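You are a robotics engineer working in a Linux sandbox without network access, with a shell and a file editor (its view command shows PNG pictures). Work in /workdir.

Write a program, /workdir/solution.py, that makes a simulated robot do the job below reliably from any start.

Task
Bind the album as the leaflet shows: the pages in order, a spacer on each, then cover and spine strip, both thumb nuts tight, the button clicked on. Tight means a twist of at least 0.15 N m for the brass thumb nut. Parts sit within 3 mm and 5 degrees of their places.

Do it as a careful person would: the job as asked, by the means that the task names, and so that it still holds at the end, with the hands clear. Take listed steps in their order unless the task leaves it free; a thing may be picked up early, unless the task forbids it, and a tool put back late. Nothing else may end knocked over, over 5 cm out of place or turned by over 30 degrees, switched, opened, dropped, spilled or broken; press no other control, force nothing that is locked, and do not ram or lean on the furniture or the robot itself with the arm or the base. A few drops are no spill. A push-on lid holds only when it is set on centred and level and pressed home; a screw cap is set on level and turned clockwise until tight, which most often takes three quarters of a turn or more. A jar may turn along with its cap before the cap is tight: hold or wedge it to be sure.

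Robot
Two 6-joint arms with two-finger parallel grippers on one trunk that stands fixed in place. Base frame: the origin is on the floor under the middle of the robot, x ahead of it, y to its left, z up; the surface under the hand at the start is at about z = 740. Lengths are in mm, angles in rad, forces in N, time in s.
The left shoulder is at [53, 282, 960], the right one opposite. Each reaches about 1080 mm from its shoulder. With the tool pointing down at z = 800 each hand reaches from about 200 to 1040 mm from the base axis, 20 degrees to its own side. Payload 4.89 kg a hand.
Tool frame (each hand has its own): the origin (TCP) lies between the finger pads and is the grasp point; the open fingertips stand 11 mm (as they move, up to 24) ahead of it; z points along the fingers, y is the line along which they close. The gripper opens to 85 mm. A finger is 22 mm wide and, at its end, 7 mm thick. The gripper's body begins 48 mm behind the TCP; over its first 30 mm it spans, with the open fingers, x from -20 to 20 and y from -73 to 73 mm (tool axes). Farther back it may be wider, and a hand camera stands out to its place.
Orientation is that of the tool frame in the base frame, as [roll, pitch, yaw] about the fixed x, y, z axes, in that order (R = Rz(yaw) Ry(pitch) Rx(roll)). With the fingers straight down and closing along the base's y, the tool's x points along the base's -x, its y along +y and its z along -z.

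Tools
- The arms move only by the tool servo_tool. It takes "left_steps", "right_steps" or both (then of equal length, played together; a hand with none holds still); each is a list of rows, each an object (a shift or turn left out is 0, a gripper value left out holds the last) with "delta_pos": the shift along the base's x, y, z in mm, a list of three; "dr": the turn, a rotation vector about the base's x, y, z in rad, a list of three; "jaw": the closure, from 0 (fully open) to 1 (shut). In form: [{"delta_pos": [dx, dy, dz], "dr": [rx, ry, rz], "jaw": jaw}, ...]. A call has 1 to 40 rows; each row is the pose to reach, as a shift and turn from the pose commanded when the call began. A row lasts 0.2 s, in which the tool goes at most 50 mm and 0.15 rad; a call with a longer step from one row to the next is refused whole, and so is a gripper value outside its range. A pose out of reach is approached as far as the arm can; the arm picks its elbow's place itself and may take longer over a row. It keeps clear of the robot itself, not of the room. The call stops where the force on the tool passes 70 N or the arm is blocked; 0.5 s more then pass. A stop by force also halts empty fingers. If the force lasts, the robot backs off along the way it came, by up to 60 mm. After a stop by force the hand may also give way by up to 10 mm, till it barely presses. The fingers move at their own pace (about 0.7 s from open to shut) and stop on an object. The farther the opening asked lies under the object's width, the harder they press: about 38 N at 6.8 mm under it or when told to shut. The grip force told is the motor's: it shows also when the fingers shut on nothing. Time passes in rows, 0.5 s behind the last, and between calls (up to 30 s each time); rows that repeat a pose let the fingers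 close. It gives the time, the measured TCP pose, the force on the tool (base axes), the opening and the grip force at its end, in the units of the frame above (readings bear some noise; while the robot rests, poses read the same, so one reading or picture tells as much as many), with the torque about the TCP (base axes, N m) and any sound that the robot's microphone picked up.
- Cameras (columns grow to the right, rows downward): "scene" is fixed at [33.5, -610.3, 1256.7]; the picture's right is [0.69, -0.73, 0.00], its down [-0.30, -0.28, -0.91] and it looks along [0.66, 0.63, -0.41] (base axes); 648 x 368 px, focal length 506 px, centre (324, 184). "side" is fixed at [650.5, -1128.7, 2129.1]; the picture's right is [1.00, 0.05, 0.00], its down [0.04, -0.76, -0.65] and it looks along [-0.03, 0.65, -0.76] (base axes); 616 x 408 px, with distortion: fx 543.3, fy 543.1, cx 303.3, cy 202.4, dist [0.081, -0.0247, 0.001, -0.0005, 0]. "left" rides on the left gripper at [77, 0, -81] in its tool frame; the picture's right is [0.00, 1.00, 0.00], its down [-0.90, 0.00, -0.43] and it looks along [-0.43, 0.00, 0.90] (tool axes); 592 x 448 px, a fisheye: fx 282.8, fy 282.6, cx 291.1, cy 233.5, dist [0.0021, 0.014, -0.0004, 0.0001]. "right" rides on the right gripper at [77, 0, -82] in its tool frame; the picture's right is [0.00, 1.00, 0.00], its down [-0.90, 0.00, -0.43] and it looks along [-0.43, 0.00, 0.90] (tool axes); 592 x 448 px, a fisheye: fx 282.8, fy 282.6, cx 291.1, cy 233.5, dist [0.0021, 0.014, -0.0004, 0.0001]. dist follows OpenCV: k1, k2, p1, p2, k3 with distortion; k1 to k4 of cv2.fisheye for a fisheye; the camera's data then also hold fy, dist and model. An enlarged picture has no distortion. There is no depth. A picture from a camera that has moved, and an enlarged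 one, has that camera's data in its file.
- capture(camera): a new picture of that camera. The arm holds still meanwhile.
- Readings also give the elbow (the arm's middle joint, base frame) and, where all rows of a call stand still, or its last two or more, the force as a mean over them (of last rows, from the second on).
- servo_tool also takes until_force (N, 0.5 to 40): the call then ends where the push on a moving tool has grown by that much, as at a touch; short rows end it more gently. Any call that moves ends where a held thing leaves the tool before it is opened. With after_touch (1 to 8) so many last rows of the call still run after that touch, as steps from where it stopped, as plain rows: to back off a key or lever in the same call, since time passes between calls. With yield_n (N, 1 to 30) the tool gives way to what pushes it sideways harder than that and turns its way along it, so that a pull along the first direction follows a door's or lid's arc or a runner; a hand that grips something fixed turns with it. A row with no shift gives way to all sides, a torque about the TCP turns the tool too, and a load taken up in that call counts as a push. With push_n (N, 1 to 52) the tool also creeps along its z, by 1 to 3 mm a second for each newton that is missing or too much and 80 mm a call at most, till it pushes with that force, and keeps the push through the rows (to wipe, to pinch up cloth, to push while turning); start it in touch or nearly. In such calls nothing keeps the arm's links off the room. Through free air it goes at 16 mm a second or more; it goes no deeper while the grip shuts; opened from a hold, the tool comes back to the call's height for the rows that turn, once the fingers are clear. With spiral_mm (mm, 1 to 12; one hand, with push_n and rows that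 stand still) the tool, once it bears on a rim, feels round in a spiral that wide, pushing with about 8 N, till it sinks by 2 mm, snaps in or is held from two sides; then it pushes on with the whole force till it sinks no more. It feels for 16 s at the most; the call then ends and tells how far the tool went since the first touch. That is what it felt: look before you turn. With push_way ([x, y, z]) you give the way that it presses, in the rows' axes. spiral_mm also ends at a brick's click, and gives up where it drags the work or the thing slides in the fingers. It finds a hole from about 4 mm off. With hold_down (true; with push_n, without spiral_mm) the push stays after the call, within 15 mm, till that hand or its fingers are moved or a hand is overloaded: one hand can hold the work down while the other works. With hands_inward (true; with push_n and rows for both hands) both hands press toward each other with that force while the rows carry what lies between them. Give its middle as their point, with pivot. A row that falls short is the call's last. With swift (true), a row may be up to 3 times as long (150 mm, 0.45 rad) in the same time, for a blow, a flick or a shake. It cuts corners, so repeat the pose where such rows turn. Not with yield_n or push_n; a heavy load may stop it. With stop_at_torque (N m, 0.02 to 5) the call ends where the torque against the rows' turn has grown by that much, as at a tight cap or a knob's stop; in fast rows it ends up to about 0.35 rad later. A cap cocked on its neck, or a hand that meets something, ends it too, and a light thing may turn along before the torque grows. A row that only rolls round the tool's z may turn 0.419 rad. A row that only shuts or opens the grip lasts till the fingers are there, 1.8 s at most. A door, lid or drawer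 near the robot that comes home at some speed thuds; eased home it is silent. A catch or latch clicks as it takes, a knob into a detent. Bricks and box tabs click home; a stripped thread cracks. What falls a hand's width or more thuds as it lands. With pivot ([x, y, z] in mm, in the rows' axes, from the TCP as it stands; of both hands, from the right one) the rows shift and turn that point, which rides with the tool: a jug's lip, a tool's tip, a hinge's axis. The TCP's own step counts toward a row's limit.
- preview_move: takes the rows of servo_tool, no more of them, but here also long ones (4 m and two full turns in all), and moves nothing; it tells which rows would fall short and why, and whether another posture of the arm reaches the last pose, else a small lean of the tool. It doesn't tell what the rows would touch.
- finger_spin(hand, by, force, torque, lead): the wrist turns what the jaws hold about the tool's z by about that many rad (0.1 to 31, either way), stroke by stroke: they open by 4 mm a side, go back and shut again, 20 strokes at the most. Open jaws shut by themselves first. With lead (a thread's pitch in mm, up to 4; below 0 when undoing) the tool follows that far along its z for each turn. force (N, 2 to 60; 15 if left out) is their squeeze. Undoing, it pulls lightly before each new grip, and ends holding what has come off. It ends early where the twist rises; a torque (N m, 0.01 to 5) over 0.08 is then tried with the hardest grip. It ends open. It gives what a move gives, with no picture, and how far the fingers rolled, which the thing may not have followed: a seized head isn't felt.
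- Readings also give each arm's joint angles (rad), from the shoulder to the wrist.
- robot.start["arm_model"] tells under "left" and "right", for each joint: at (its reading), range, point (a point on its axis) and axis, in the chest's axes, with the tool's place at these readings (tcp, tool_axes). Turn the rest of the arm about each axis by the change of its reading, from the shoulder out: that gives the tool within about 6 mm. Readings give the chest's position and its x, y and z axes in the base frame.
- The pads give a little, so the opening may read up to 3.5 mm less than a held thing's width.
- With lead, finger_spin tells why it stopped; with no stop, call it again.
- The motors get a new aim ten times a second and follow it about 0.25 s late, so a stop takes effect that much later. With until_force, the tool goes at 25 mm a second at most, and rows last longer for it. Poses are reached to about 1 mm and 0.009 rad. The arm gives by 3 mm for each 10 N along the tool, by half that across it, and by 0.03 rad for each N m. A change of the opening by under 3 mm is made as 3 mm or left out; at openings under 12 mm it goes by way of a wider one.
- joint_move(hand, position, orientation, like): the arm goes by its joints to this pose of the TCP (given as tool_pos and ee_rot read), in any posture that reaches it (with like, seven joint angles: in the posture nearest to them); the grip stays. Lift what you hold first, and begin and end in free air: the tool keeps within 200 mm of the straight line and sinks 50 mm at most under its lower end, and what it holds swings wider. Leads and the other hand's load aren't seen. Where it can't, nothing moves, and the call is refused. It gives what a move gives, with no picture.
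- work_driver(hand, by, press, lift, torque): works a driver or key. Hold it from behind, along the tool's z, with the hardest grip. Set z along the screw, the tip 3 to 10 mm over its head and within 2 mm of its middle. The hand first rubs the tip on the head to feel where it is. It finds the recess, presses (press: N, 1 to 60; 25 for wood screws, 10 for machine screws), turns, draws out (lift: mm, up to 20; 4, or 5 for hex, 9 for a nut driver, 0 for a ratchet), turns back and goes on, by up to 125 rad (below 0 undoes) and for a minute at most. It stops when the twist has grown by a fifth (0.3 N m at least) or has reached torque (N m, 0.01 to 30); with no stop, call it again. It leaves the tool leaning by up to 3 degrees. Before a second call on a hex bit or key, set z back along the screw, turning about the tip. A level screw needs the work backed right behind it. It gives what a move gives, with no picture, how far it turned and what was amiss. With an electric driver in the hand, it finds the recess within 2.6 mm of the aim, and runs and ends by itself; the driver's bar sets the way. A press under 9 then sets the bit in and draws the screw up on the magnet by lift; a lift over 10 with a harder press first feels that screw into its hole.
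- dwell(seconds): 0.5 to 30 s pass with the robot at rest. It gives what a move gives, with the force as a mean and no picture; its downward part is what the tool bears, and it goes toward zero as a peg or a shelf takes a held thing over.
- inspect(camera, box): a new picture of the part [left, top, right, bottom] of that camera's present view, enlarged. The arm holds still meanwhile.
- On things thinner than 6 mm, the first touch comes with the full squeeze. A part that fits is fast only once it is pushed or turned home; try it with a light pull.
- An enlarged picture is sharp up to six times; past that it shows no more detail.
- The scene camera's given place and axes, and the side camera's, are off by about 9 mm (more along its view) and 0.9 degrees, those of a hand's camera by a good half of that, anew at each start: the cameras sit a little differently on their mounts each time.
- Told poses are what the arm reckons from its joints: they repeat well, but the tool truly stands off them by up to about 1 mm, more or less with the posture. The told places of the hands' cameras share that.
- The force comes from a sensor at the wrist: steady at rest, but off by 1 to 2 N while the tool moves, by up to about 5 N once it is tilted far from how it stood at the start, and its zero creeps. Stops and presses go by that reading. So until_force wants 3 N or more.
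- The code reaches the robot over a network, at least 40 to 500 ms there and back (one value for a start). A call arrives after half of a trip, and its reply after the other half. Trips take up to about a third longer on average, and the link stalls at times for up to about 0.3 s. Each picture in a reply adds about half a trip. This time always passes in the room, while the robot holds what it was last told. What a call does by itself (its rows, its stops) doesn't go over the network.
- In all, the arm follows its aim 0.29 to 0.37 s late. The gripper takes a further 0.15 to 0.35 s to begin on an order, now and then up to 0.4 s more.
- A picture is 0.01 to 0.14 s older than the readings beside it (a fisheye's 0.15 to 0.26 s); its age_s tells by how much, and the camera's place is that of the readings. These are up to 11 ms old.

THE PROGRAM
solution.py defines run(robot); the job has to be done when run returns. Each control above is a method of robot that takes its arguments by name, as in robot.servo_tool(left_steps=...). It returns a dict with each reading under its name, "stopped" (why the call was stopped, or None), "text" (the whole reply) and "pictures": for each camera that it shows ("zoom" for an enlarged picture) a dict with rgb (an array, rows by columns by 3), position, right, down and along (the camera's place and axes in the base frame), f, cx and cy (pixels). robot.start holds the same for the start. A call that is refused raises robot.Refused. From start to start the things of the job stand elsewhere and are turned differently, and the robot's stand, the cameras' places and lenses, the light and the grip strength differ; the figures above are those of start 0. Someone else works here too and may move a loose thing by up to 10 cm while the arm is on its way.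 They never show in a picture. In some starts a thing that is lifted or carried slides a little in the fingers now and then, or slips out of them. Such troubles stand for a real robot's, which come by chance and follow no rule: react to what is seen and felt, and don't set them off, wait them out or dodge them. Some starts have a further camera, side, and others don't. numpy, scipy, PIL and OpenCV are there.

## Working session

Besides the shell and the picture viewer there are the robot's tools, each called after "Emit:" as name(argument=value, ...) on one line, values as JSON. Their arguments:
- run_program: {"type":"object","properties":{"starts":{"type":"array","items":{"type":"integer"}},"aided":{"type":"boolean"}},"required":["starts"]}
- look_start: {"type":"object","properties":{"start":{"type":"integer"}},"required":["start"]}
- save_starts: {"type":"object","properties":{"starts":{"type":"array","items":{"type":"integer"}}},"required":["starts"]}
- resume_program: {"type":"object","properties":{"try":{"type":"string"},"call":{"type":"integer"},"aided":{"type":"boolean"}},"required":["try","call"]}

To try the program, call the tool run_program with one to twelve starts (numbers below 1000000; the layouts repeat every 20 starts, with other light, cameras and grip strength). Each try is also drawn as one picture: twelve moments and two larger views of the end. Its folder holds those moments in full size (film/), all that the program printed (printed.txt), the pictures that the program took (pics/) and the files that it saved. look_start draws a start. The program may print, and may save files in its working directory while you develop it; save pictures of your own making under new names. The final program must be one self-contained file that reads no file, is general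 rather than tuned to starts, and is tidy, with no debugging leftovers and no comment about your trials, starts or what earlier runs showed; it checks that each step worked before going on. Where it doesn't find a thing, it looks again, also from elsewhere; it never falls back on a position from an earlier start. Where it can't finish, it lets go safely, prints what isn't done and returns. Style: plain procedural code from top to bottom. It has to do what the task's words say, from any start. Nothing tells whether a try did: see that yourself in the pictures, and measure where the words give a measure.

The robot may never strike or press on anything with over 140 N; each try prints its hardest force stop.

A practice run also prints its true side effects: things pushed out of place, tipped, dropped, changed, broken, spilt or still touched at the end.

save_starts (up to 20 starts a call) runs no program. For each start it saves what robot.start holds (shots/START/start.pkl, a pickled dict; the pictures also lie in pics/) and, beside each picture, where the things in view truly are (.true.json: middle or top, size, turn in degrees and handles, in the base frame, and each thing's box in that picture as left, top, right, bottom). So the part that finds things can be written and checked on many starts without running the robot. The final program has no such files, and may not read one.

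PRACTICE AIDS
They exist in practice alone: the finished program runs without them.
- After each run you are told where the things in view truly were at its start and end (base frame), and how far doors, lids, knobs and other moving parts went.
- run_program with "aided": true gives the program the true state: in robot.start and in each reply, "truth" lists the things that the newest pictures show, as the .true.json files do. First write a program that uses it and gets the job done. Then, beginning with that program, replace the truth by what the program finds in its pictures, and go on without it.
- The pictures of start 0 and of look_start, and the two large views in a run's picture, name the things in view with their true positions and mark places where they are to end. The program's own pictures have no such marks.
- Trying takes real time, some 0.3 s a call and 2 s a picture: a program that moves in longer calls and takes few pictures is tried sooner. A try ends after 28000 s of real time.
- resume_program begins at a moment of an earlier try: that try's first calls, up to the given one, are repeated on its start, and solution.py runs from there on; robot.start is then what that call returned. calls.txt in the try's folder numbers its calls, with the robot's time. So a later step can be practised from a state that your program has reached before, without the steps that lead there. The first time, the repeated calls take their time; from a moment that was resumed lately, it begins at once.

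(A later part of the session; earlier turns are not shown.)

```bash
cd /workdir; cat src/3_vision.py
```

```text
# ---------------------------------------------------------------- pictures

def told_camera(picture):
    axes = np.stack([picture["right"], picture["down"], picture["along"]], 1)
    return make_pose(picture["position"], Rotation.from_matrix(axes).as_matrix())


def make_view(hand, picture):
    """A hand camera's picture with the poses of the tool and of the calibrated camera."""
    arm = state[hand]
    tool = told_camera(picture) @ np.linalg.inv(arm["told mount"])
    tool[:3, 3] = reading(hand, "tool_pos")
    return dict(picture, hand=hand, tool=tool, camera=tool @ arm["mount"])


def project(view, points):
    """Pixels (as array indices: column, row) at which points of the base frame are seen."""
    x, y, z = np.moveaxis((points - view["camera"][:3, 3]) @ view["camera"][:3, :3], -1, 0)
    if view.get("model") == "fisheye":
        radius = np.hypot(x, y) + 1e-9
        angle = np.minimum(np.arctan2(radius, z), 1.5)
        scale = angle * np.polyval([*view["dist"][::-1], 1], angle ** 2) / radius
    else:
        scale = 1 / np.maximum(z, 1)
    return np.stack([view["cx"] - 0.5 + view["f"] * x * scale,
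                     view["cy"] - 0.5 + view.get("fy", view["f"]) * y * scale], -1)


def sample(image, pixels):
    grid = np.atleast_2d(pixels[..., 0]), np.atleast_2d(pixels[..., 1])
    values = cv2.remap(image, *(np.float32(g) for g in grid), cv2.INTER_LINEAR)
    return values.reshape(pixels.shape[:-1] + image.shape[2:])


def plane(centre, half_x, half_y, cell):
    """A level grid of points about the centre; rows run along x, columns along y."""
    xs, ys = np.arange(-half_x, half_x + 1e-6, cell), np.arange(-half_y, half_y + 1e-6, cell)
    return (lattice(xs, ys, [0]) + centre).reshape(len(xs), len(ys), 3)


def photograph(robot, hand, points=None):
    """The hand camera's whole view, or an enlarged one that takes in the points."""
    if points is None:
        return make_view(hand, robot.capture(camera=hand)["pictures"][hand])
    lens = dict(state[hand]["lens"], camera=tool_pose(hand) @ state[hand]["mount"])
    pixels, size = project(lens, points), np.array(lens["rgb"].shape[1::-1])
    low = np.clip(pixels.min(0) - 4, 0, size - 40)
    high = np.clip(pixels.max(0) + 4, low + 40, size)
    box = [int(v) for v in (*low, *high)]
    return make_view(hand, robot.inspect(camera=hand, box=box)["pictures"]["zoom"])


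def mat_colour(rgb):
    hue, saturation, value = cv2.split(cv2.cvtColor(np.float32(rgb), cv2.COLOR_RGB2HSV))
    green = (hue > 110) & (hue < 190) & (saturation > 0.2) & (value > 30)
    return np.median(rgb[green], 0) if green.mean() > 0.01 else np.array([50.0, 90, 73])


def colour_map(view, colour):
    """How well each pixel has that colour, from 0 to 1."""
    def within(values, limits, margin):
        return np.clip(1 + np.minimum(values - limits[0], limits[1] - values) / margin, 0, 1)

    if "hsv" not in view:
        rgb = cv2.GaussianBlur(np.float32(view["rgb"]), (0, 0), 0.8)
        # An overexposed channel is truly brighter than it reads, so the white balance doesn't dim it.
        balanced = rgb * state[view["hand"]]["balance"]
        balanced += np.maximum(rgb - balanced, 0) * np.clip((rgb - 240) / 13, 0, 1)
        hue, saturation, value = cv2.split(cv2.cvtColor(balanced, cv2.COLOR_RGB2HSV))
        view["hsv"] = (hue + 80) % 360 - 80, saturation, value / mat_colour(rgb[::4, ::4])[1]
        view["glare"] = np.float32(rgb[..., :2].min(2) > 246)
    if colour not in view:
        match = np.prod([within(*each) for each in zip(view["hsv"], COLOURS[colour], (10, 0.06, 0.3))], 0)
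        glare = {"white": 0.8, "pink": 0.6, "brass": 0.8, "kraft": 0.6}.get(colour, 0)
        view[colour] = np.float32(np.maximum(match, glare * view["glare"]))
    return view[colour]


def edge_strength(view, pixels, normals):
    """The colour's change across the normals at the pixels, in multiples of the picture's grain."""
    if "slopes" not in view:
        rgb = cv2.GaussianBlur(np.float32(view["rgb"]), (0, 0), 1.0)
        slopes = [cv2.Sobel(rgb, -1, 1, 0) / 8, cv2.Sobel(rgb, -1, 0, 1) / 8]
        grain = max(0.6, np.median(np.linalg.norm(slopes[0][::4, ::4], axis=2)))
        view["slopes"] = [np.float32(slope / grain) for slope in slopes]
    across = sum(sample(view["slopes"][k], pixels) * normals[..., k, None] for k in (0, 1))
    return np.linalg.norm(across, axis=-1)


# ---------------------------------------------------------------- what the parts look like

def circle(centre, radius, count):
    """Points on a level circle, and the ways outward from them."""
    angles = (np.arange(count) + 0.5) * 2 * np.pi / count
    outward = np.stack([np.cos(angles), np.sin(angles), np.zeros(count)], 1)
    return np.asarray(centre) + radius * outward, outward


def rectangle(half_x, half_y, height, corner=3):
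    """Points on a level rectangle's sides, and the ways outward from them."""
    ends = lattice([-half_x, half_x], np.linspace(corner - half_y, half_y - corner, 14), [height])
    sides = lattice(np.linspace(corner - half_x, half_x - corner, 36), [-half_y, half_y], [height])
    return np.vstack([ends, sides]), np.vstack([np.sign(ends) * [1, 0, 0], np.sign(sides) * [0, 1, 0]])


def is_board(name):
    """Pages and covers have a face and a spine; spacers and the strip are alike from either side."""
    return name in FLAT and FLAT[name][0] > 2 * HOLE_INSET


def holes_of(name):
    width, thickness, _ = FLAT[name]
    return lattice([-HOLE_X, HOLE_X], [width / 2 - HOLE_INSET], [thickness])


def flat_edges(name, eye):
    width, thickness, _ = FLAT[name]
    near, far = (thickness, 0) if eye[2] > 0 else (0, thickness)
    outline, sideways = points, outward = rectangle(LENGTH / 2, width / 2, near)
    if name != "back cover":
        for hole in holes_of(name):
            rim, away = circle([*hole[:2], near], HOLE_RADIUS, 36)
            points, outward = np.vstack([points, rim]), np.vstack([outward, -away])
    # An edge whose side wall shows beside it can be told from the wall's other edge only if the wall shows wide.
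    sight = unit(eye - points)
    bare = (thickness * np.sum(sight * outward, 1) < 0.3 * np.abs(sight[:, 2])) & (abs(unit(eye)[2]) > 0.25)
    wide = thickness * np.sum(unit(eye - outline) * sideways, 1) > 2.3
    walls = [outline[wide], outline[wide] + UP * (far - near)]
    return np.vstack([points[bare], *walls]), np.cross(UP, np.vstack([outward[bare], sideways[wide], sideways[wide]]))


def round_edges(cylinders, bores, eye):
    points, tangents = [], []
    across = unit(np.cross(UP, eye))
    for radius, bottom, top in cylinders:
        for height in {bottom, top}:
            rim, outward = circle(UP * height, radius, int(20 + 2.5 * radius))
            points.append(rim)
            tangents.append(np.cross(UP, outward))
        for height in np.arange(bottom + 0.7, top - 0.5, 0.8):
            points.append([UP * height + across * radius, UP * height - across * radius])
            tangents.append([UP, UP])
    for height in bores:
        rim, outward = circle(UP * height, BORE_RADIUS, 32)
        points.append(rim)
        tangents.append(np.cross(UP, outward))
    points, tangents = np.vstack(points), np.vstack(tangents)
    sight = points[:, None] + unit(eye - points)[:, None] * np.geomspace(0.1, 25, 30)[:, None]
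    hidden = np.zeros(len(points), bool)
    for radius, bottom, top in cylinders:
        inside = np.hypot(sight[..., 0], sight[..., 1]) < radius
        hidden |= (inside & (sight[..., 2] > bottom) & (sight[..., 2] < top)).any(1)
    return points[~hidden], tangents[~hidden]


def edges_of(name, eye):
    """Points and tangents of the edges that are seen from the eye, all in the part's frame."""
    if name in FLAT:
        return flat_edges(name, eye)
    if name in ROUND:
        return round_edges(*ROUND[name][:2], eye)
    points, tangents = [], []
    for tip in PINS[name]:
        rim, along = round_edges([(2.5, -8, -1), (1.55, 0, 0)], [], eye - tip)
        outline = (rim[:, 2] > -7.5) & ((rim[:, 2] != -1) | (rim[:, :2] @ (eye - tip)[:2] < 0))
        points.append(rim[outline] + tip)
        tangents.append(along[outline])
    return np.vstack(points), np.vstack(tangents)


def patches_of(name):
    """Colour patches in the part's frame: points, colour, and the weight that they count with."""
    if name in ROUND:
        disc = np.vstack([circle(UP * 10, radius, 4 * radius)[0] for radius in (4, 6, 8)])
        around, colour = circle(UP * 10, 17, 48)[0], ROUND[name][2]
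        return [(disc, colour, 0.8), (around, "mat", 0.2), (around, colour, -0.4)]
    width, top, colour = FLAT[name]
    spine = lattice(np.arange(-56, 57, 4), width / 2 - np.array([3, 8, 13]), [top])
    face = lattice(np.arange(-56, 57, 7), np.linspace(3 - width / 2, width / 2 - 3, width // 8), [top])
    around = rectangle(LENGTH / 2 + 12, width / 2 + 11, top)[0]
    if name == "back cover":
        jig = lattice([-66, -64, 64, 66], np.arange(-30, 31, 4), [top])
        return [(face, colour, 0.55), (jig, "kraft", 0.25), (around, "mat", 0.2)]
    holes = np.vstack([circle(hole, 1, 4)[0] for hole in holes_of(name)])
    patches = [(rectangle(LENGTH / 2 - 1.7, width / 2 - 1.7, top)[0], colour, 0.35),
               (rectangle(LENGTH / 2 + 2.5, width / 2 + 2.5, top)[0], colour, -0.3),
               (around, "mat", 0.2), (face, "mat", -0.7), (holes, colour, -0.1)]
    if "page" in name:
        photo = lattice(np.arange(-30, 31, 4), [-20, -18, 4, 6], [top + PHOTO_HEIGHT])
        return patches + [(spine, colour, 0.3), (photo, "white", 0.15)]
    if name == "front cover":
        label = lattice(np.arange(30, 55, 4), np.arange(-20, 5, 4), [top])
        return patches + [(spine, colour, 0.3), (label, "white", 0.15)]
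    return patches + [(spine, colour, 0.45)]


# ---------------------------------------------------------------- finding and measuring

def rim_shown(view, name, grid):
    """The share of a level round part's rim that shows as an edge, for each point of the grid."""
    radius, _, top = ROUND[name][0][-1]
    shares = []
    for point, outward in zip(*circle(UP * top, radius, 20)):
        pixels = project(view, grid + point)
        along = unit(project(view, grid + point + np.cross(UP, outward)) - pixels)
        strength = edge_strength(view, pixels, along[..., ::-1] * [1, -1]) - 2 * edge_strength(view, pixels, along)
        shares.append(np.clip(strength / 3 - 0.3, 0, 1))
    return np.mean(shares, 0)


def newly_covered(view, earlier):
    """How much of something new lies about each pixel, since an earlier view from the same place."""
    now, then = (cv2.GaussianBlur(np.float32(each["rgb"] / mat_colour(each["rgb"])[1]), (0, 0), 1)
                 for each in (view, earlier))
    near = np.ones((5, 5))
    change = np.maximum(now - cv2.dilate(then, near), cv2.erode(then, near) - now).max(2)
    return cv2.GaussianBlur(np.float32(change > 0.3) * (1 - colour_map(view, "mat")), (0, 0), 3)


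def detect(view, name, grid, count=4, bonus=0):
    """The likeliest level poses of the part on a grid of points, by colour, each with its score."""
    cell, radius = grid[1, 0, 0] - grid[0, 0, 0], 20 if name in ROUND else 84
    patches = patches_of(name)
    pixels = project(view, grid + UP * patches[0][0][0, 2])
    maps = {colour: sample(colour_map(view, colour), pixels) for _, colour, _ in patches}
    middle = int(radius / cell)
    yaws = [0.0] if name in ROUND else np.radians(np.arange(-90, 270 if is_board(name) else 90, 5))
    scores = []
    for yaw in yaws:
        kernels = {colour: np.zeros((2 * middle + 1,) * 2, np.float32) for colour in maps}
        for points, colour, weight in patches:
            cells = np.rint(points @ turn("z", yaw).T / cell).astype(int) + middle
            np.add.at(kernels[colour], (cells[:, 0], cells[:, 1]), weight / len(points))
        scores.append(sum(cv2.filter2D(maps[c], -1, kernels[c], borderType=cv2.BORDER_CONSTANT) for c in maps))
    best, which = np.max(scores, 0) + bonus, np.argmax(scores, 0)
    found = []
    while len(found) < count and best.max() > 0.35:
        at = np.unravel_index(best.argmax(), best.shape)
        pose = make_pose(grid[at], turn("z", yaws[which[at]]))
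        found.append((best[at], pose))
        local = np.abs(apply(np.linalg.inv(pose), grid))
        best[(local[..., 0] < 0.8 * radius) & (local[..., 1] < 16)] = 0
    return found


def likeness(views, name, pose):
    """How well the part's colours match the views at that pose."""
    return np.mean([sum(weight * sample(colour_map(view, colour), project(view, apply(pose, points))).mean()
                        for points, colour, weight in patches_of(name)) for view in views])


def scores_about(views, name, pose, steps):
    """How well the part's colours match the views after each of these steps from the pose."""
    turns = Rotation.from_rotvec(steps[:, 3:]).as_matrix().transpose(0, 2, 1)
    scores = np.zeros(len(steps))
    for view in views:
        eye = apply(np.linalg.inv(pose), view["camera"][:3, 3])
        facing = np.clip(4 * turns[:, 2] @ unit(eye), 0, 1) if is_board(name) else 1
        for points, colour, weight in patches_of(name):
            if colour != "mat" or weight < 0:
                pixels = project(view, apply(pose, points @ turns + steps[:, None, :3]))
                scores += facing * weight * sample(colour_map(view, colour), pixels).mean(1)
    return scores


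def search(views, name, pose, spread, seed=0):
    """The pose near the given one whose colour patches match best, by a narrowing random search."""
    random = np.random.default_rng(seed)
    mean, scatter = np.zeros(6), np.diag(np.square(spread))
    for _ in range(12):
        steps = random.multivariate_normal(mean, scatter, 400)
        scores = scores_about(views, name, pose, steps) - 0.003 * np.sum(np.square(steps / spread), 1)
        best = steps[np.argsort(-scores)[:40]]
        mean, scatter = best.mean(0), 0.8 * np.cov(best.T) + 0.2 * scatter
    return nudged(pose, mean)


def seen_edges(view, name, pose):
    """The part's edge points in view, their pixels, their normals there, and pixels per mm."""
    points, tangents = edges_of(name, apply(np.linalg.inv(pose), view["camera"][:3, 3]))
    pixels = project(view, apply(pose, points))
    along = unit(project(view, apply(pose, points + 0.1 * tangents)) - pixels)
    depth = apply(np.linalg.inv(view["camera"]) @ pose, points)[:, 2]
    return points, pixels, along[:, ::-1] * [1, -1], view["f"] / np.maximum(depth, 1)


def refine(views, name, pose, spread, spans=(2.0, 1.2, 0.7, 0.5)):
    """Fits the part's edges to those in the views. Gives the pose and the share of edges found."""
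    start, step, offsets = pose, np.zeros(6), np.linspace(-1, 1, 33)
    for span in spans:
        matches = []
        for view in views:
            points, pixels, normals, scale = seen_edges(view, name, pose)
            reach = normals * (span * scale)[:, None]
            strength = edge_strength(view, pixels[:, None] + offsets[:, None] * reach[:, None], normals[:, None])
            peaks = (strength[:, 1:-1] >= strength[:, :-2]) & (strength[:, 1:-1] > strength[:, 2:])
            strength = strength[:, 1:-1] * peaks
            best = np.argmax(np.sqrt(strength) * (1 - 0.5 * offsets[1:-1] ** 2), 1)
            trust = np.clip(strength[np.arange(len(best)), best] / 2.5 - 1, 0, 1)
            matches.append((view, points, pixels + offsets[best + 1, None] * reach, normals / scale[:, None], trust))

        def misfit(trial):
            placed = nudged(start, trial)
            return np.concatenate([np.sum((project(v, apply(placed, p)) - edge) * n, 1) for v, p, edge, n, _ in matches])

        trust = np.concatenate([match[4] for match in matches])
        slopes = np.stack([(misfit(step + 1e-4 * axis) - misfit(step)) / 1e-4 for axis in np.eye(6)], 1)
        prior = np.diag(np.square(0.3 / np.asarray(spread)))
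        for tolerance in span * np.array([1, 0.5, 0.25, 0.25]):
            errors = misfit(step)
            weighted = slopes.T * trust / (1 + np.square(errors / tolerance))
            step = step - np.linalg.solve(weighted @ slopes + prior, weighted @ errors + prior @ step)
        pose = nudged(start, step)
    return pose, np.mean(trust * (np.abs(misfit(step)) < 0.3))


def measure_flat(views, name, pose, spread, enough):
    """A flat part's pose, from a guess that is good to about the spread, with the share of edges found."""
    best = refine(views, name, pose, spread)
    for seed in range(3):
        if best[1] >= enough:
            break
        other = refine(views, name, search(views, name, pose, np.array(spread), seed), spread)
        best = max(best, other, key=lambda fit: fit[1])
    return best


def measure_round(views, name, guesses, shifts, spread):
    """Tries each guess of a round part's pose at each of the shifts, then fits the best ones."""
    trials = []
    for pose in guesses:
        score = 0
        for view in views:
            points, _, normals, _ = seen_edges(view, name, pose)
            strength = edge_strength(view, project(view, apply(pose, points) + shifts[:, None]), normals)
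            score = score + np.sum(strength / (strength + 8), 1) / np.sqrt(len(points))
        trials.append((score.max(), shifted(pose, shifts[score.argmax()])))
    fits = []
    for _, pose in sorted(trials, key=lambda trial: -trial[0])[:5]:
        pose, support = refine(views, name, pose, spread, (1.0, 0.7, 0.5))
        strength = np.concatenate([edge_strength(view, *seen_edges(view, name, pose)[1:3]) for view in views])
        fits.append((np.sum(strength / (strength + 8)) / np.sqrt(len(strength)), pose, support))
    return max(fits, key=lambda fit: fit[0])[1:]


def resting_poses(name, place):
    """The ways in which a round part can lie with its middle over that place."""
    lean, height = (np.pi / 2, 11.3) if name == "nut" else (1.39, 10.0)
    ways = [(np.eye(3), 6.5), (turn("y", np.pi), 6.5)]
    ways += [(turn("ZY", yaw, lean), height) for yaw in np.radians(np.arange(0, 360, 12))]
    return [make_pose(place + UP * height - axes[:, 2] * ROUND_HEIGHT / 2, axes) for axes, height in ways]


def solve_mount(fits, name):
    """The camera's pose on the tool that makes the fits of one level part agree.

    Gives it with the part's height and the misfit that is left, in mm. The camera's place along
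    the tool's z doesn't show in such views, and stays as it is.
    """
    mount, first = state[fits[0][0]["hand"]]["mount"], fits[0][1]
    outline = rectangle(LENGTH / 2, FLAT[name][0] / 2, FLAT[name][1])[0]

    def mount_at(trial):
        return make_pose(mount[:3, 3] + [*trial[:2], 0], turn("xyz", *trial[2:5]) @ mount[:3, :3])

    def misfit(trial):
        points = apply(make_pose(trial[5:8], turn("z", trial[8])), outline)
        return np.concatenate([(project(dict(view, camera=view["tool"] @ mount_at(trial)), points)
                                - project(view, apply(pose, outline))).ravel()
                               * np.linalg.norm(view["camera"][:3, 3] - pose[:3, 3]) / view["f"]
                               for view, pose in fits])

    result = least_squares(misfit, [0] * 5 + [*first[:3, 3], yaw_of(first)], x_scale="jac")
    return mount_at(result.x), result.x[7], np.sqrt(np.mean(result.fun ** 2))
```

```bash
cd /workdir; cat src/4_finding.py
```

```text
# ---------------------------------------------------------------- looking for the parts

def find_mat(views):
    """Notes the mat's middle, size and far edge. Tells whether the mat was seen."""
    grid = plane([650, 0, MAT_HEIGHT], 400, 700, 4)
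    green = np.max([sample(colour_map(view, "mat"), project(view, grid)) for view in views], 0) > 0.5
    count, labels, sizes, _ = cv2.connectedComponentsWithStats(cv2.medianBlur(np.uint8(green), 5))
    areas = sizes[1:, cv2.CC_STAT_AREA]
    if count < 2 or areas.max() < 4000:
        return False
    low, high = np.percentile(grid[labels == 1 + areas.argmax()], [0.3, 99.7], 0)
    state["mat middle"], state["mat half"], state["mat end"] = (low + high) / 2, (high - low) / 2, high[0]
    return True


def over_mat(hand, place, height=0.0):
    return np.array([place[0], place[1], state[hand]["mat"] + height])


def free_place(view, near, radius):
    """The point of the mat nearest to the given one that has bare mat all round it."""
    grid = plane(over_mat(view["hand"], near), 160, 160, 2)
    bare = cv2.medianBlur(np.uint8(sample(colour_map(view, "mat"), project(view, grid)) > 0.4), 3)
    room = cv2.distanceTransform(np.pad(bare, 1), cv2.DIST_L2, 5)[1:-1, 1:-1] * 2
    cost = np.linalg.norm((grid - near)[..., :2], axis=2) + 20 * np.maximum(radius - room, 0)
    return grid.reshape(-1, 3)[cost.argmin()]


def corners(name, pose, margin):
    """Points that a picture must take in to show the part with that margin."""
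    if name in ROUND:
        return pose[:3, 3] + lattice([-12 - margin, 12 + margin], [-12 - margin, 12 + margin], [0, 15])
    half_x, half_y = LENGTH / 2 + margin, FLAT[name][0] / 2 + margin
    return apply(pose, lattice([-half_x, half_x], [-half_y, half_y], [0]))


def is_possible(view, name, pose):
    """Tells whether a loose part can lie there: not in the air, and not where a bound nut shows."""
    arm, eye = state[view["hand"]], view["camera"][:3, 3]
    if "album" in arm and pose[2, 3] - arm["mat"] > 30:
        span = [70, 37] if name in ROUND else [110, 80]
        if (np.abs(apply(np.linalg.inv(arm["album"]), pose[:3, 3]))[:2] > span).any():
            return False
    sight = unit(apply(pose, UP * 10) - eye)
    return all(np.linalg.norm(np.cross(nut + UP * 10 - eye, sight)) > 14 for nut in state["bound nuts"])


def sightings(view, name, heights, earlier=None):
    """Rough poses of loose parts of that kind at these heights in a whole view, each with its score.

    Wood is much like brass in colour, so a round part also scores by its rim, and by being new
    since an earlier view from the same place.
    """
    hand, found = view["hand"], []
    span, below = view["camera"][2, 3] - state[hand]["mat"], view["tool"][:3, 3] - [20, 0, 0]
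    for height in heights:
        grid, bonus = plane(over_mat(hand, below, height), 0.7 * span, span, 2), 0
        if name in ROUND:
            bonus = 1.5 * np.maximum(rim_shown(view, name, grid) - 0.6, -0.1)
            if earlier is not None:
                bonus += 1.2 * sample(newly_covered(view, earlier), project(view, grid + UP * 10))
        found += detect(view, name, grid, 6, bonus)
    return [(score, pose) for score, pose in found if is_possible(view, name, pose)]


def fit_flat(views, name, rough):
    """A flat part's pose from a rough one, with the share of edges found: none if it is another part."""
    facing = [unit((view["camera"] - rough)[:3, 3]) @ rough[:3, 2] for view in views]
    of_face = [view for view, share in zip(views, facing) if (share if is_board(name) else abs(share)) > 0.25]
    if not of_face:
        return rough, 0
    pose, support = measure_flat(of_face if is_board(name) else views, name, rough, [3, 3, 5, 0.08, 0.08, 0.05], 0.85)
    rivals = [likeness(of_face, other, pose) for other in FLAT if is_board(other) == is_board(name)]
    return pose, support * (likeness(of_face, name, pose) >= max(0.4, *rivals))


def recognise_leaning(views, name, guess):
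    """The pose of a flat part that lies about the guess at any slope, and the share of its edges found."""
    guess = make_pose(over_mat(views[0]["hand"], guess[:3, 3], 26), guess[:3, :3])
    steps = np.random.default_rng(0).uniform(-1, 1, (2500, 6)) * [30, 25, 28, 0.3, 0.15, 0.1]
    rolls, yaws = (np.arange(-2, 3), [0, np.pi]) if is_board(name) else (np.arange(-3, 4), [0])
    roughs = []
    for roll, yaw, _ in lattice(0.53 * rolls, yaws, [0]):
        start, tilted = nudged(guess, [0, 0, 0, 0, 0, yaw]), steps + [0, 0, 0, roll, 0, 0]
        start = nudged(start, tilted[scores_about(views, name, start, tilted).argmax()])
        roughs.append(search(views, name, start, [5, 4, 4, 0.2 if is_board(name) else 0.03, 0.15, 0.08]))
    roughs.sort(key=lambda rough: -scores_about(views, name, rough, np.zeros((1, 6)))[0])
    return max((fit_flat(views, name, rough) for rough in roughs[:3 if is_board(name) else 7]), key=lambda fit: fit[1])


def fit_round(views, name, rough, guesses=None, shifts=None):
    """A round part's pose from a rough one, with the share of edges found: none if it is another part."""
    if guesses is None:
        guesses, shifts = resting_poses(name, rough[:3, 3]), lattice(*[np.arange(-6, 6.1, 0.6)] * 2, [0])
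    pose, support = measure_round(views, name, guesses, shifts, [1, 1, 1, 0.05, 0.05, 0.05])
    rivals = [likeness(views, other, rough) for other in ROUND]
    return pose, support * (likeness(views, name, rough) >= max(0.4, *rivals))


def recognise_cocked(views, name, guess):
    """The pose of a round part that lies about the guess at any tilt, and the share of its edges found."""
    start, across = make_pose(over_mat(views[0]["hand"], guess[:3, 3])), np.arange(-39, 40, 3)
    steps = np.pad(lattice(across, across, np.arange(-9, 58, 3)), ((0, 0), (0, 3)))
    scores, best = scores_about(views, name, start, steps), (None, 0)
    for _ in range(3):
        step = steps[scores.argmax()]
        rough = nudged(start, step)
        scores[np.linalg.norm(steps[:, :2] - step[:2], axis=1) < 18] = 0
        if best[1] < CLEAR and is_possible(views[0], name, rough):
            guesses = [rough @ make_pose(UP * 9, turn("ZY", yaw, tilt)) @ make_pose(UP * -ROUND_HEIGHT / 2)
                       for tilt in np.linspace(0, np.pi, 11)
                       for yaw in np.linspace(0, 2 * np.pi, int(1 + 20 * np.sin(tilt)), endpoint=False)]
            fit = fit_round(views, name, rough, guesses, lattice(*[np.arange(-3, 3.1)] * 2, np.arange(-7.5, 6, 1.5)))
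            best = max(best, fit, key=lambda each: each[1])
    return best


def recognise(views, name, place):
    """The pose of the part that lies about that place in close views, and the share of its edges found."""
    view, best = views[0], (None, 0)
    heights = (REST_HEIGHT, 0, 18, 26, -8, 36, 46, -16, 56) if name in FLAT else (0, 12, 44, 50, -9)
    first = place[2] - state[view["hand"]]["mat"]
    for height in [first] + [height for height in heights if abs(height - first) > 3]:
        for _, rough in detect(view, name, plane(over_mat(view["hand"], place, height), 110, 110, 1.5), 3):
            if np.linalg.norm((rough[:3, 3] - place)[:2]) < 40 and is_possible(view, name, rough):
                fit = (fit_flat if name in FLAT else fit_round)(views, name, rough)
                best = max(best, fit, key=lambda each: each[1])
            if best[1] > CLEAR:
                return best
    return best


def examine(robot, name, guess):
    """Looks closely at what may be the part, from its sides too unless it shows clearly and level.

    Gives the views and the part's pose, or None for that.
    """
    place, yaw = guess[:3, 3], wrapped(2 * yaw_of(guess) + 1.2) / 2 - 0.6
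    hand, views = hand_for(place), []
    if state["album seen by"] != hand:
        look_at_album(robot, hand)
    for way in (yaw, yaw - 1.1 * SIDE[hand], yaw + 1.1 * SIDE[hand]):
        lookout = place + turn("z", way) @ [10, 0, 0]
        lookout[0] = min(lookout[0], state["mat end"] - 5)
        lookout[2] = max(state[hand]["mat"], place[2] - 15) + SAFE_HEIGHT
        points = corners(name, guess, 22 if name in FLAT and not views else 36)
        views.append(look_from(robot, hand, lookout, max(way, -2.4), points))
        fits = [recognise(views, name, place)] if name in ROUND or len(views) == 1 else []
        if len(views) > 1 and not any(support > CLEAR for _, support in fits):
            fits.append((recognise_leaning if name in FLAT else recognise_cocked)(views, name, guess))
        pose, support = max(fits, key=lambda fit: fit[1])
        if support > CLEAR and (tilt_of(pose) < 0.06 or len(views) > 1) or name in ROUND and support < 0.3:
            break
    return views, pose if support > 0.55 else None


def locate(robot, name, lost_at):
    """Finds a loose part, first of all near where one was lost. Gives close views and its pose."""
    middle = state["mat middle"]
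    stations = [station(hand)[:3, 3] for hand in SIDE]
    rounds = [stations, stations, [middle + [0, 0, 170]]]
    rounds += [[middle + [x, y, 170]] for y in (-170, -380, 170, 380) for x in (-110, 60)]
    if lost_at is None:
        state.update({"overview": {}, "ruled out": [], "misgrips": []})
    else:
        rounds.insert(int(name in ROUND), [np.array([min(lost_at[0] + 30, middle[0] + 100), lost_at[1], middle[2] + 150])])
    for places in rounds:
        heights, found = [REST_HEIGHT, 0, 25, 45] if name in FLAT else [0, 44], []
        for place in places:
            view = look_from(robot, hand_for(place), place)
            if places is stations:
                found += sightings(view, name, heights[:1], state["overview"].setdefault(view["hand"], view))
            else:
                found += sightings(view, name, heights)
        for _ in range(3):
            ranked = [(promise(score, guess[:3, 3], lost_at), guess) for score, guess in found]
            score, guess = max(ranked, key=lambda each: each[0], default=(0, None))
            if score < 0.3:
                break
            views, pose = examine(robot, name, guess)
            if pose is not None:
                return views, pose
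            state["ruled out"].append(guess[:3, 3])
    raise Unfinished(f"no loose {name} is to be found")


def promise(score, place, lost_at):
    """A sighting's score, less for each vain look there and for lying far from where the part was lost."""
    vain = sum(np.linalg.norm((place - other)[:2]) < 20 for other in state["ruled out"])
    return score * 0.5 ** vain - (0 if lost_at is None else min(np.linalg.norm((place - lost_at)[:2]) / 400, 0.4))


def hand_for(place):
    return "left" if place[1] > state["mat middle"][1] + 10 else "right"


def measure_pins(view, name, guesses, margin):
    """The album's pose by those of its pins, or None if they don't show."""
    steps = np.arange(-margin, margin + 0.1, max(0.3, margin / 50))
    both = len(PINS[name]) > 1
    spread = [2, 2, 0.7, 1e-3, 1e-3, 0.02] if both else [2, 2, 0.01, 1e-3, 1e-3, 1e-3]
    pose, support = measure_round([view], name, guesses, lattice(steps, steps, [0]), spread)
    return make_pose(pose[:3, 3], turn("z", yaw_of(pose))) if support > (0.7 if both else 0.55) else None


def look_at_album(robot, hand):
    """Photographs the album and notes where this hand sees it now: it has play in its jig, and the mat can slide."""
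    album = state[hand]["album"]
    for margin, yaws in [(4, [0])] + [(30, np.arange(-3, 4) * 0.015)] * (not state["bound nuts"]):
        points = np.vstack([corners("back cover", shifted(album, UP * height), margin + 2) for height in (0, 36)])
        view = look_from(robot, hand, album[:3, 3] + [30, 10, 100], 0, points)
        guesses = [nudged(album, [0, 0, 0, 0, 0, yaw]) for yaw in yaws]
        pose = measure_pins(view, list(PINS)[len(state["bound nuts"])], guesses, margin)
        if pose is not None:
            state[hand]["album"] = make_pose([*pose[:2, 3], album[2, 3]], pose[:3, :3])
            break
    state["album seen by"] = hand
    return view


# ---------------------------------------------------------------- getting ready

def calibrate_camera(robot, hand, name, guess):
    """Finds how the camera sits on the hand, from views of a waiting part and a touch on the mat."""
    arm, fits, place = state[hand], [], guess[:3, 3]
    for x, y, z, yaw in [(10, 0, 0, 0), (10, 0, 0, 1.3), (10, 0, 0, -1.3),
                         (10, -60, 0, 0), (10, 60, 0, 0), (70, 0, 50, 0)]:
        view = look_from(robot, hand, over_mat(hand, place + [x, y, 0], SAFE_HEIGHT + z), yaw,
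                         corners(name, guess, 30))
        guess, support = recognise([view], name, guess[:3, 3])
        if support < 0.6:
            return False
        fits.append((view, guess))
    mount, height, misfit = solve_mount(fits, name)
    if misfit > 0.5:
        return False
    arm["mount"] = shifted(mount, UP * (height - REST_HEIGHT - arm["mat"]))

    spot = free_place(photograph(robot, hand), (place + state["mat middle"]) / 2, 30)
    fingers = make_pose(spot + UP * reach(0), downward())
    move(robot, hand, shifted(fingers, UP * 75), 0)
    move(robot, hand, shifted(fingers, UP * 20), step=25)
    touched = move(robot, hand, shifted(fingers, UP * -20), step=2, until_force=4)
    arm["mat"] = reading(hand, "tool_pos")[2] - reach(0)
    arm["mount"] = shifted(mount, UP * (height - REST_HEIGHT - arm["mat"]))
    rise(robot, hand)
    return bool(touched)


def find_album(robot, hand):
    """Finds the back cover in its jig, and its posts. Tells whether it did."""
    view = look_from(robot, hand, state["mat middle"] + [0, 20 * SIDE[hand], 170])
    for _, guess in sightings(view, "back cover", [JIG_HEIGHT])[:2]:
        place = guess[:3, 3]
        view = look_from(robot, hand, place + [30, 10, 100], 0, corners("back cover", guess, 25))
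        for _, rough in detect(view, "back cover", plane(place, 110, 110, 1.5), 1):
            pose, _ = measure_flat([view], "back cover", rough, [3, 3, 0.1, 1e-3, 1e-3, 0.05], 0.85)
            pose = measure_pins(view, "posts", [pose, nudged(pose, [0, 0, 0, 0, 0, np.pi])], 4)
            if pose is not None:
                state[hand]["album"], state["album seen by"] = pose, hand
                return True
    return False


def get_ready(robot):
    """Finds the mat, and for each hand the camera's place, the mat's height and the album."""
    for hand in SIDE:
        picture = robot.start["pictures"].get(hand) or robot.capture(camera=hand)["pictures"][hand]
        mount = np.linalg.inv(tool_pose(hand)) @ told_camera(picture)
        _, green, blue = mat_colour(picture["rgb"])
        warmth = MAT_BLUE * green / blue
        state[hand].update({"told mount": mount, "mount": mount, "lens": picture,
                            "balance": np.float32([1 / warmth, 1, warmth])})
    for x in (700, 500, 850, None):
        if find_mat([photograph(robot, hand) for hand in SIDE]):
            break
        if x is None:
            raise Unfinished("the mat is not to be found")
        for hand in SIDE:
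            move(robot, hand, make_pose([x, 250 * SIDE[hand], MAT_HEIGHT + 330], downward()), OPEN, hold=2)

    for hand in ("right", "left"):
        for attempt in range(4):
            view = look_from(robot, hand, station(hand)[:3, 3])
            found = [(score - abs(pose[1, 3] - state["mat middle"][1] - 100 * SIDE[hand]) / 600, name, pose)
                     for name in STACK if is_board(name)
                     for score, pose in sightings(view, name, [REST_HEIGHT])[:1]]
            found.sort(key=lambda each: -each[0])
            if found and calibrate_camera(robot, hand, *found[attempt // 2 % len(found)][1:]):
                if find_album(robot, hand):
                    break
        else:
            raise Unfinished(f"the {hand} hand's camera cannot make out the parts")
```

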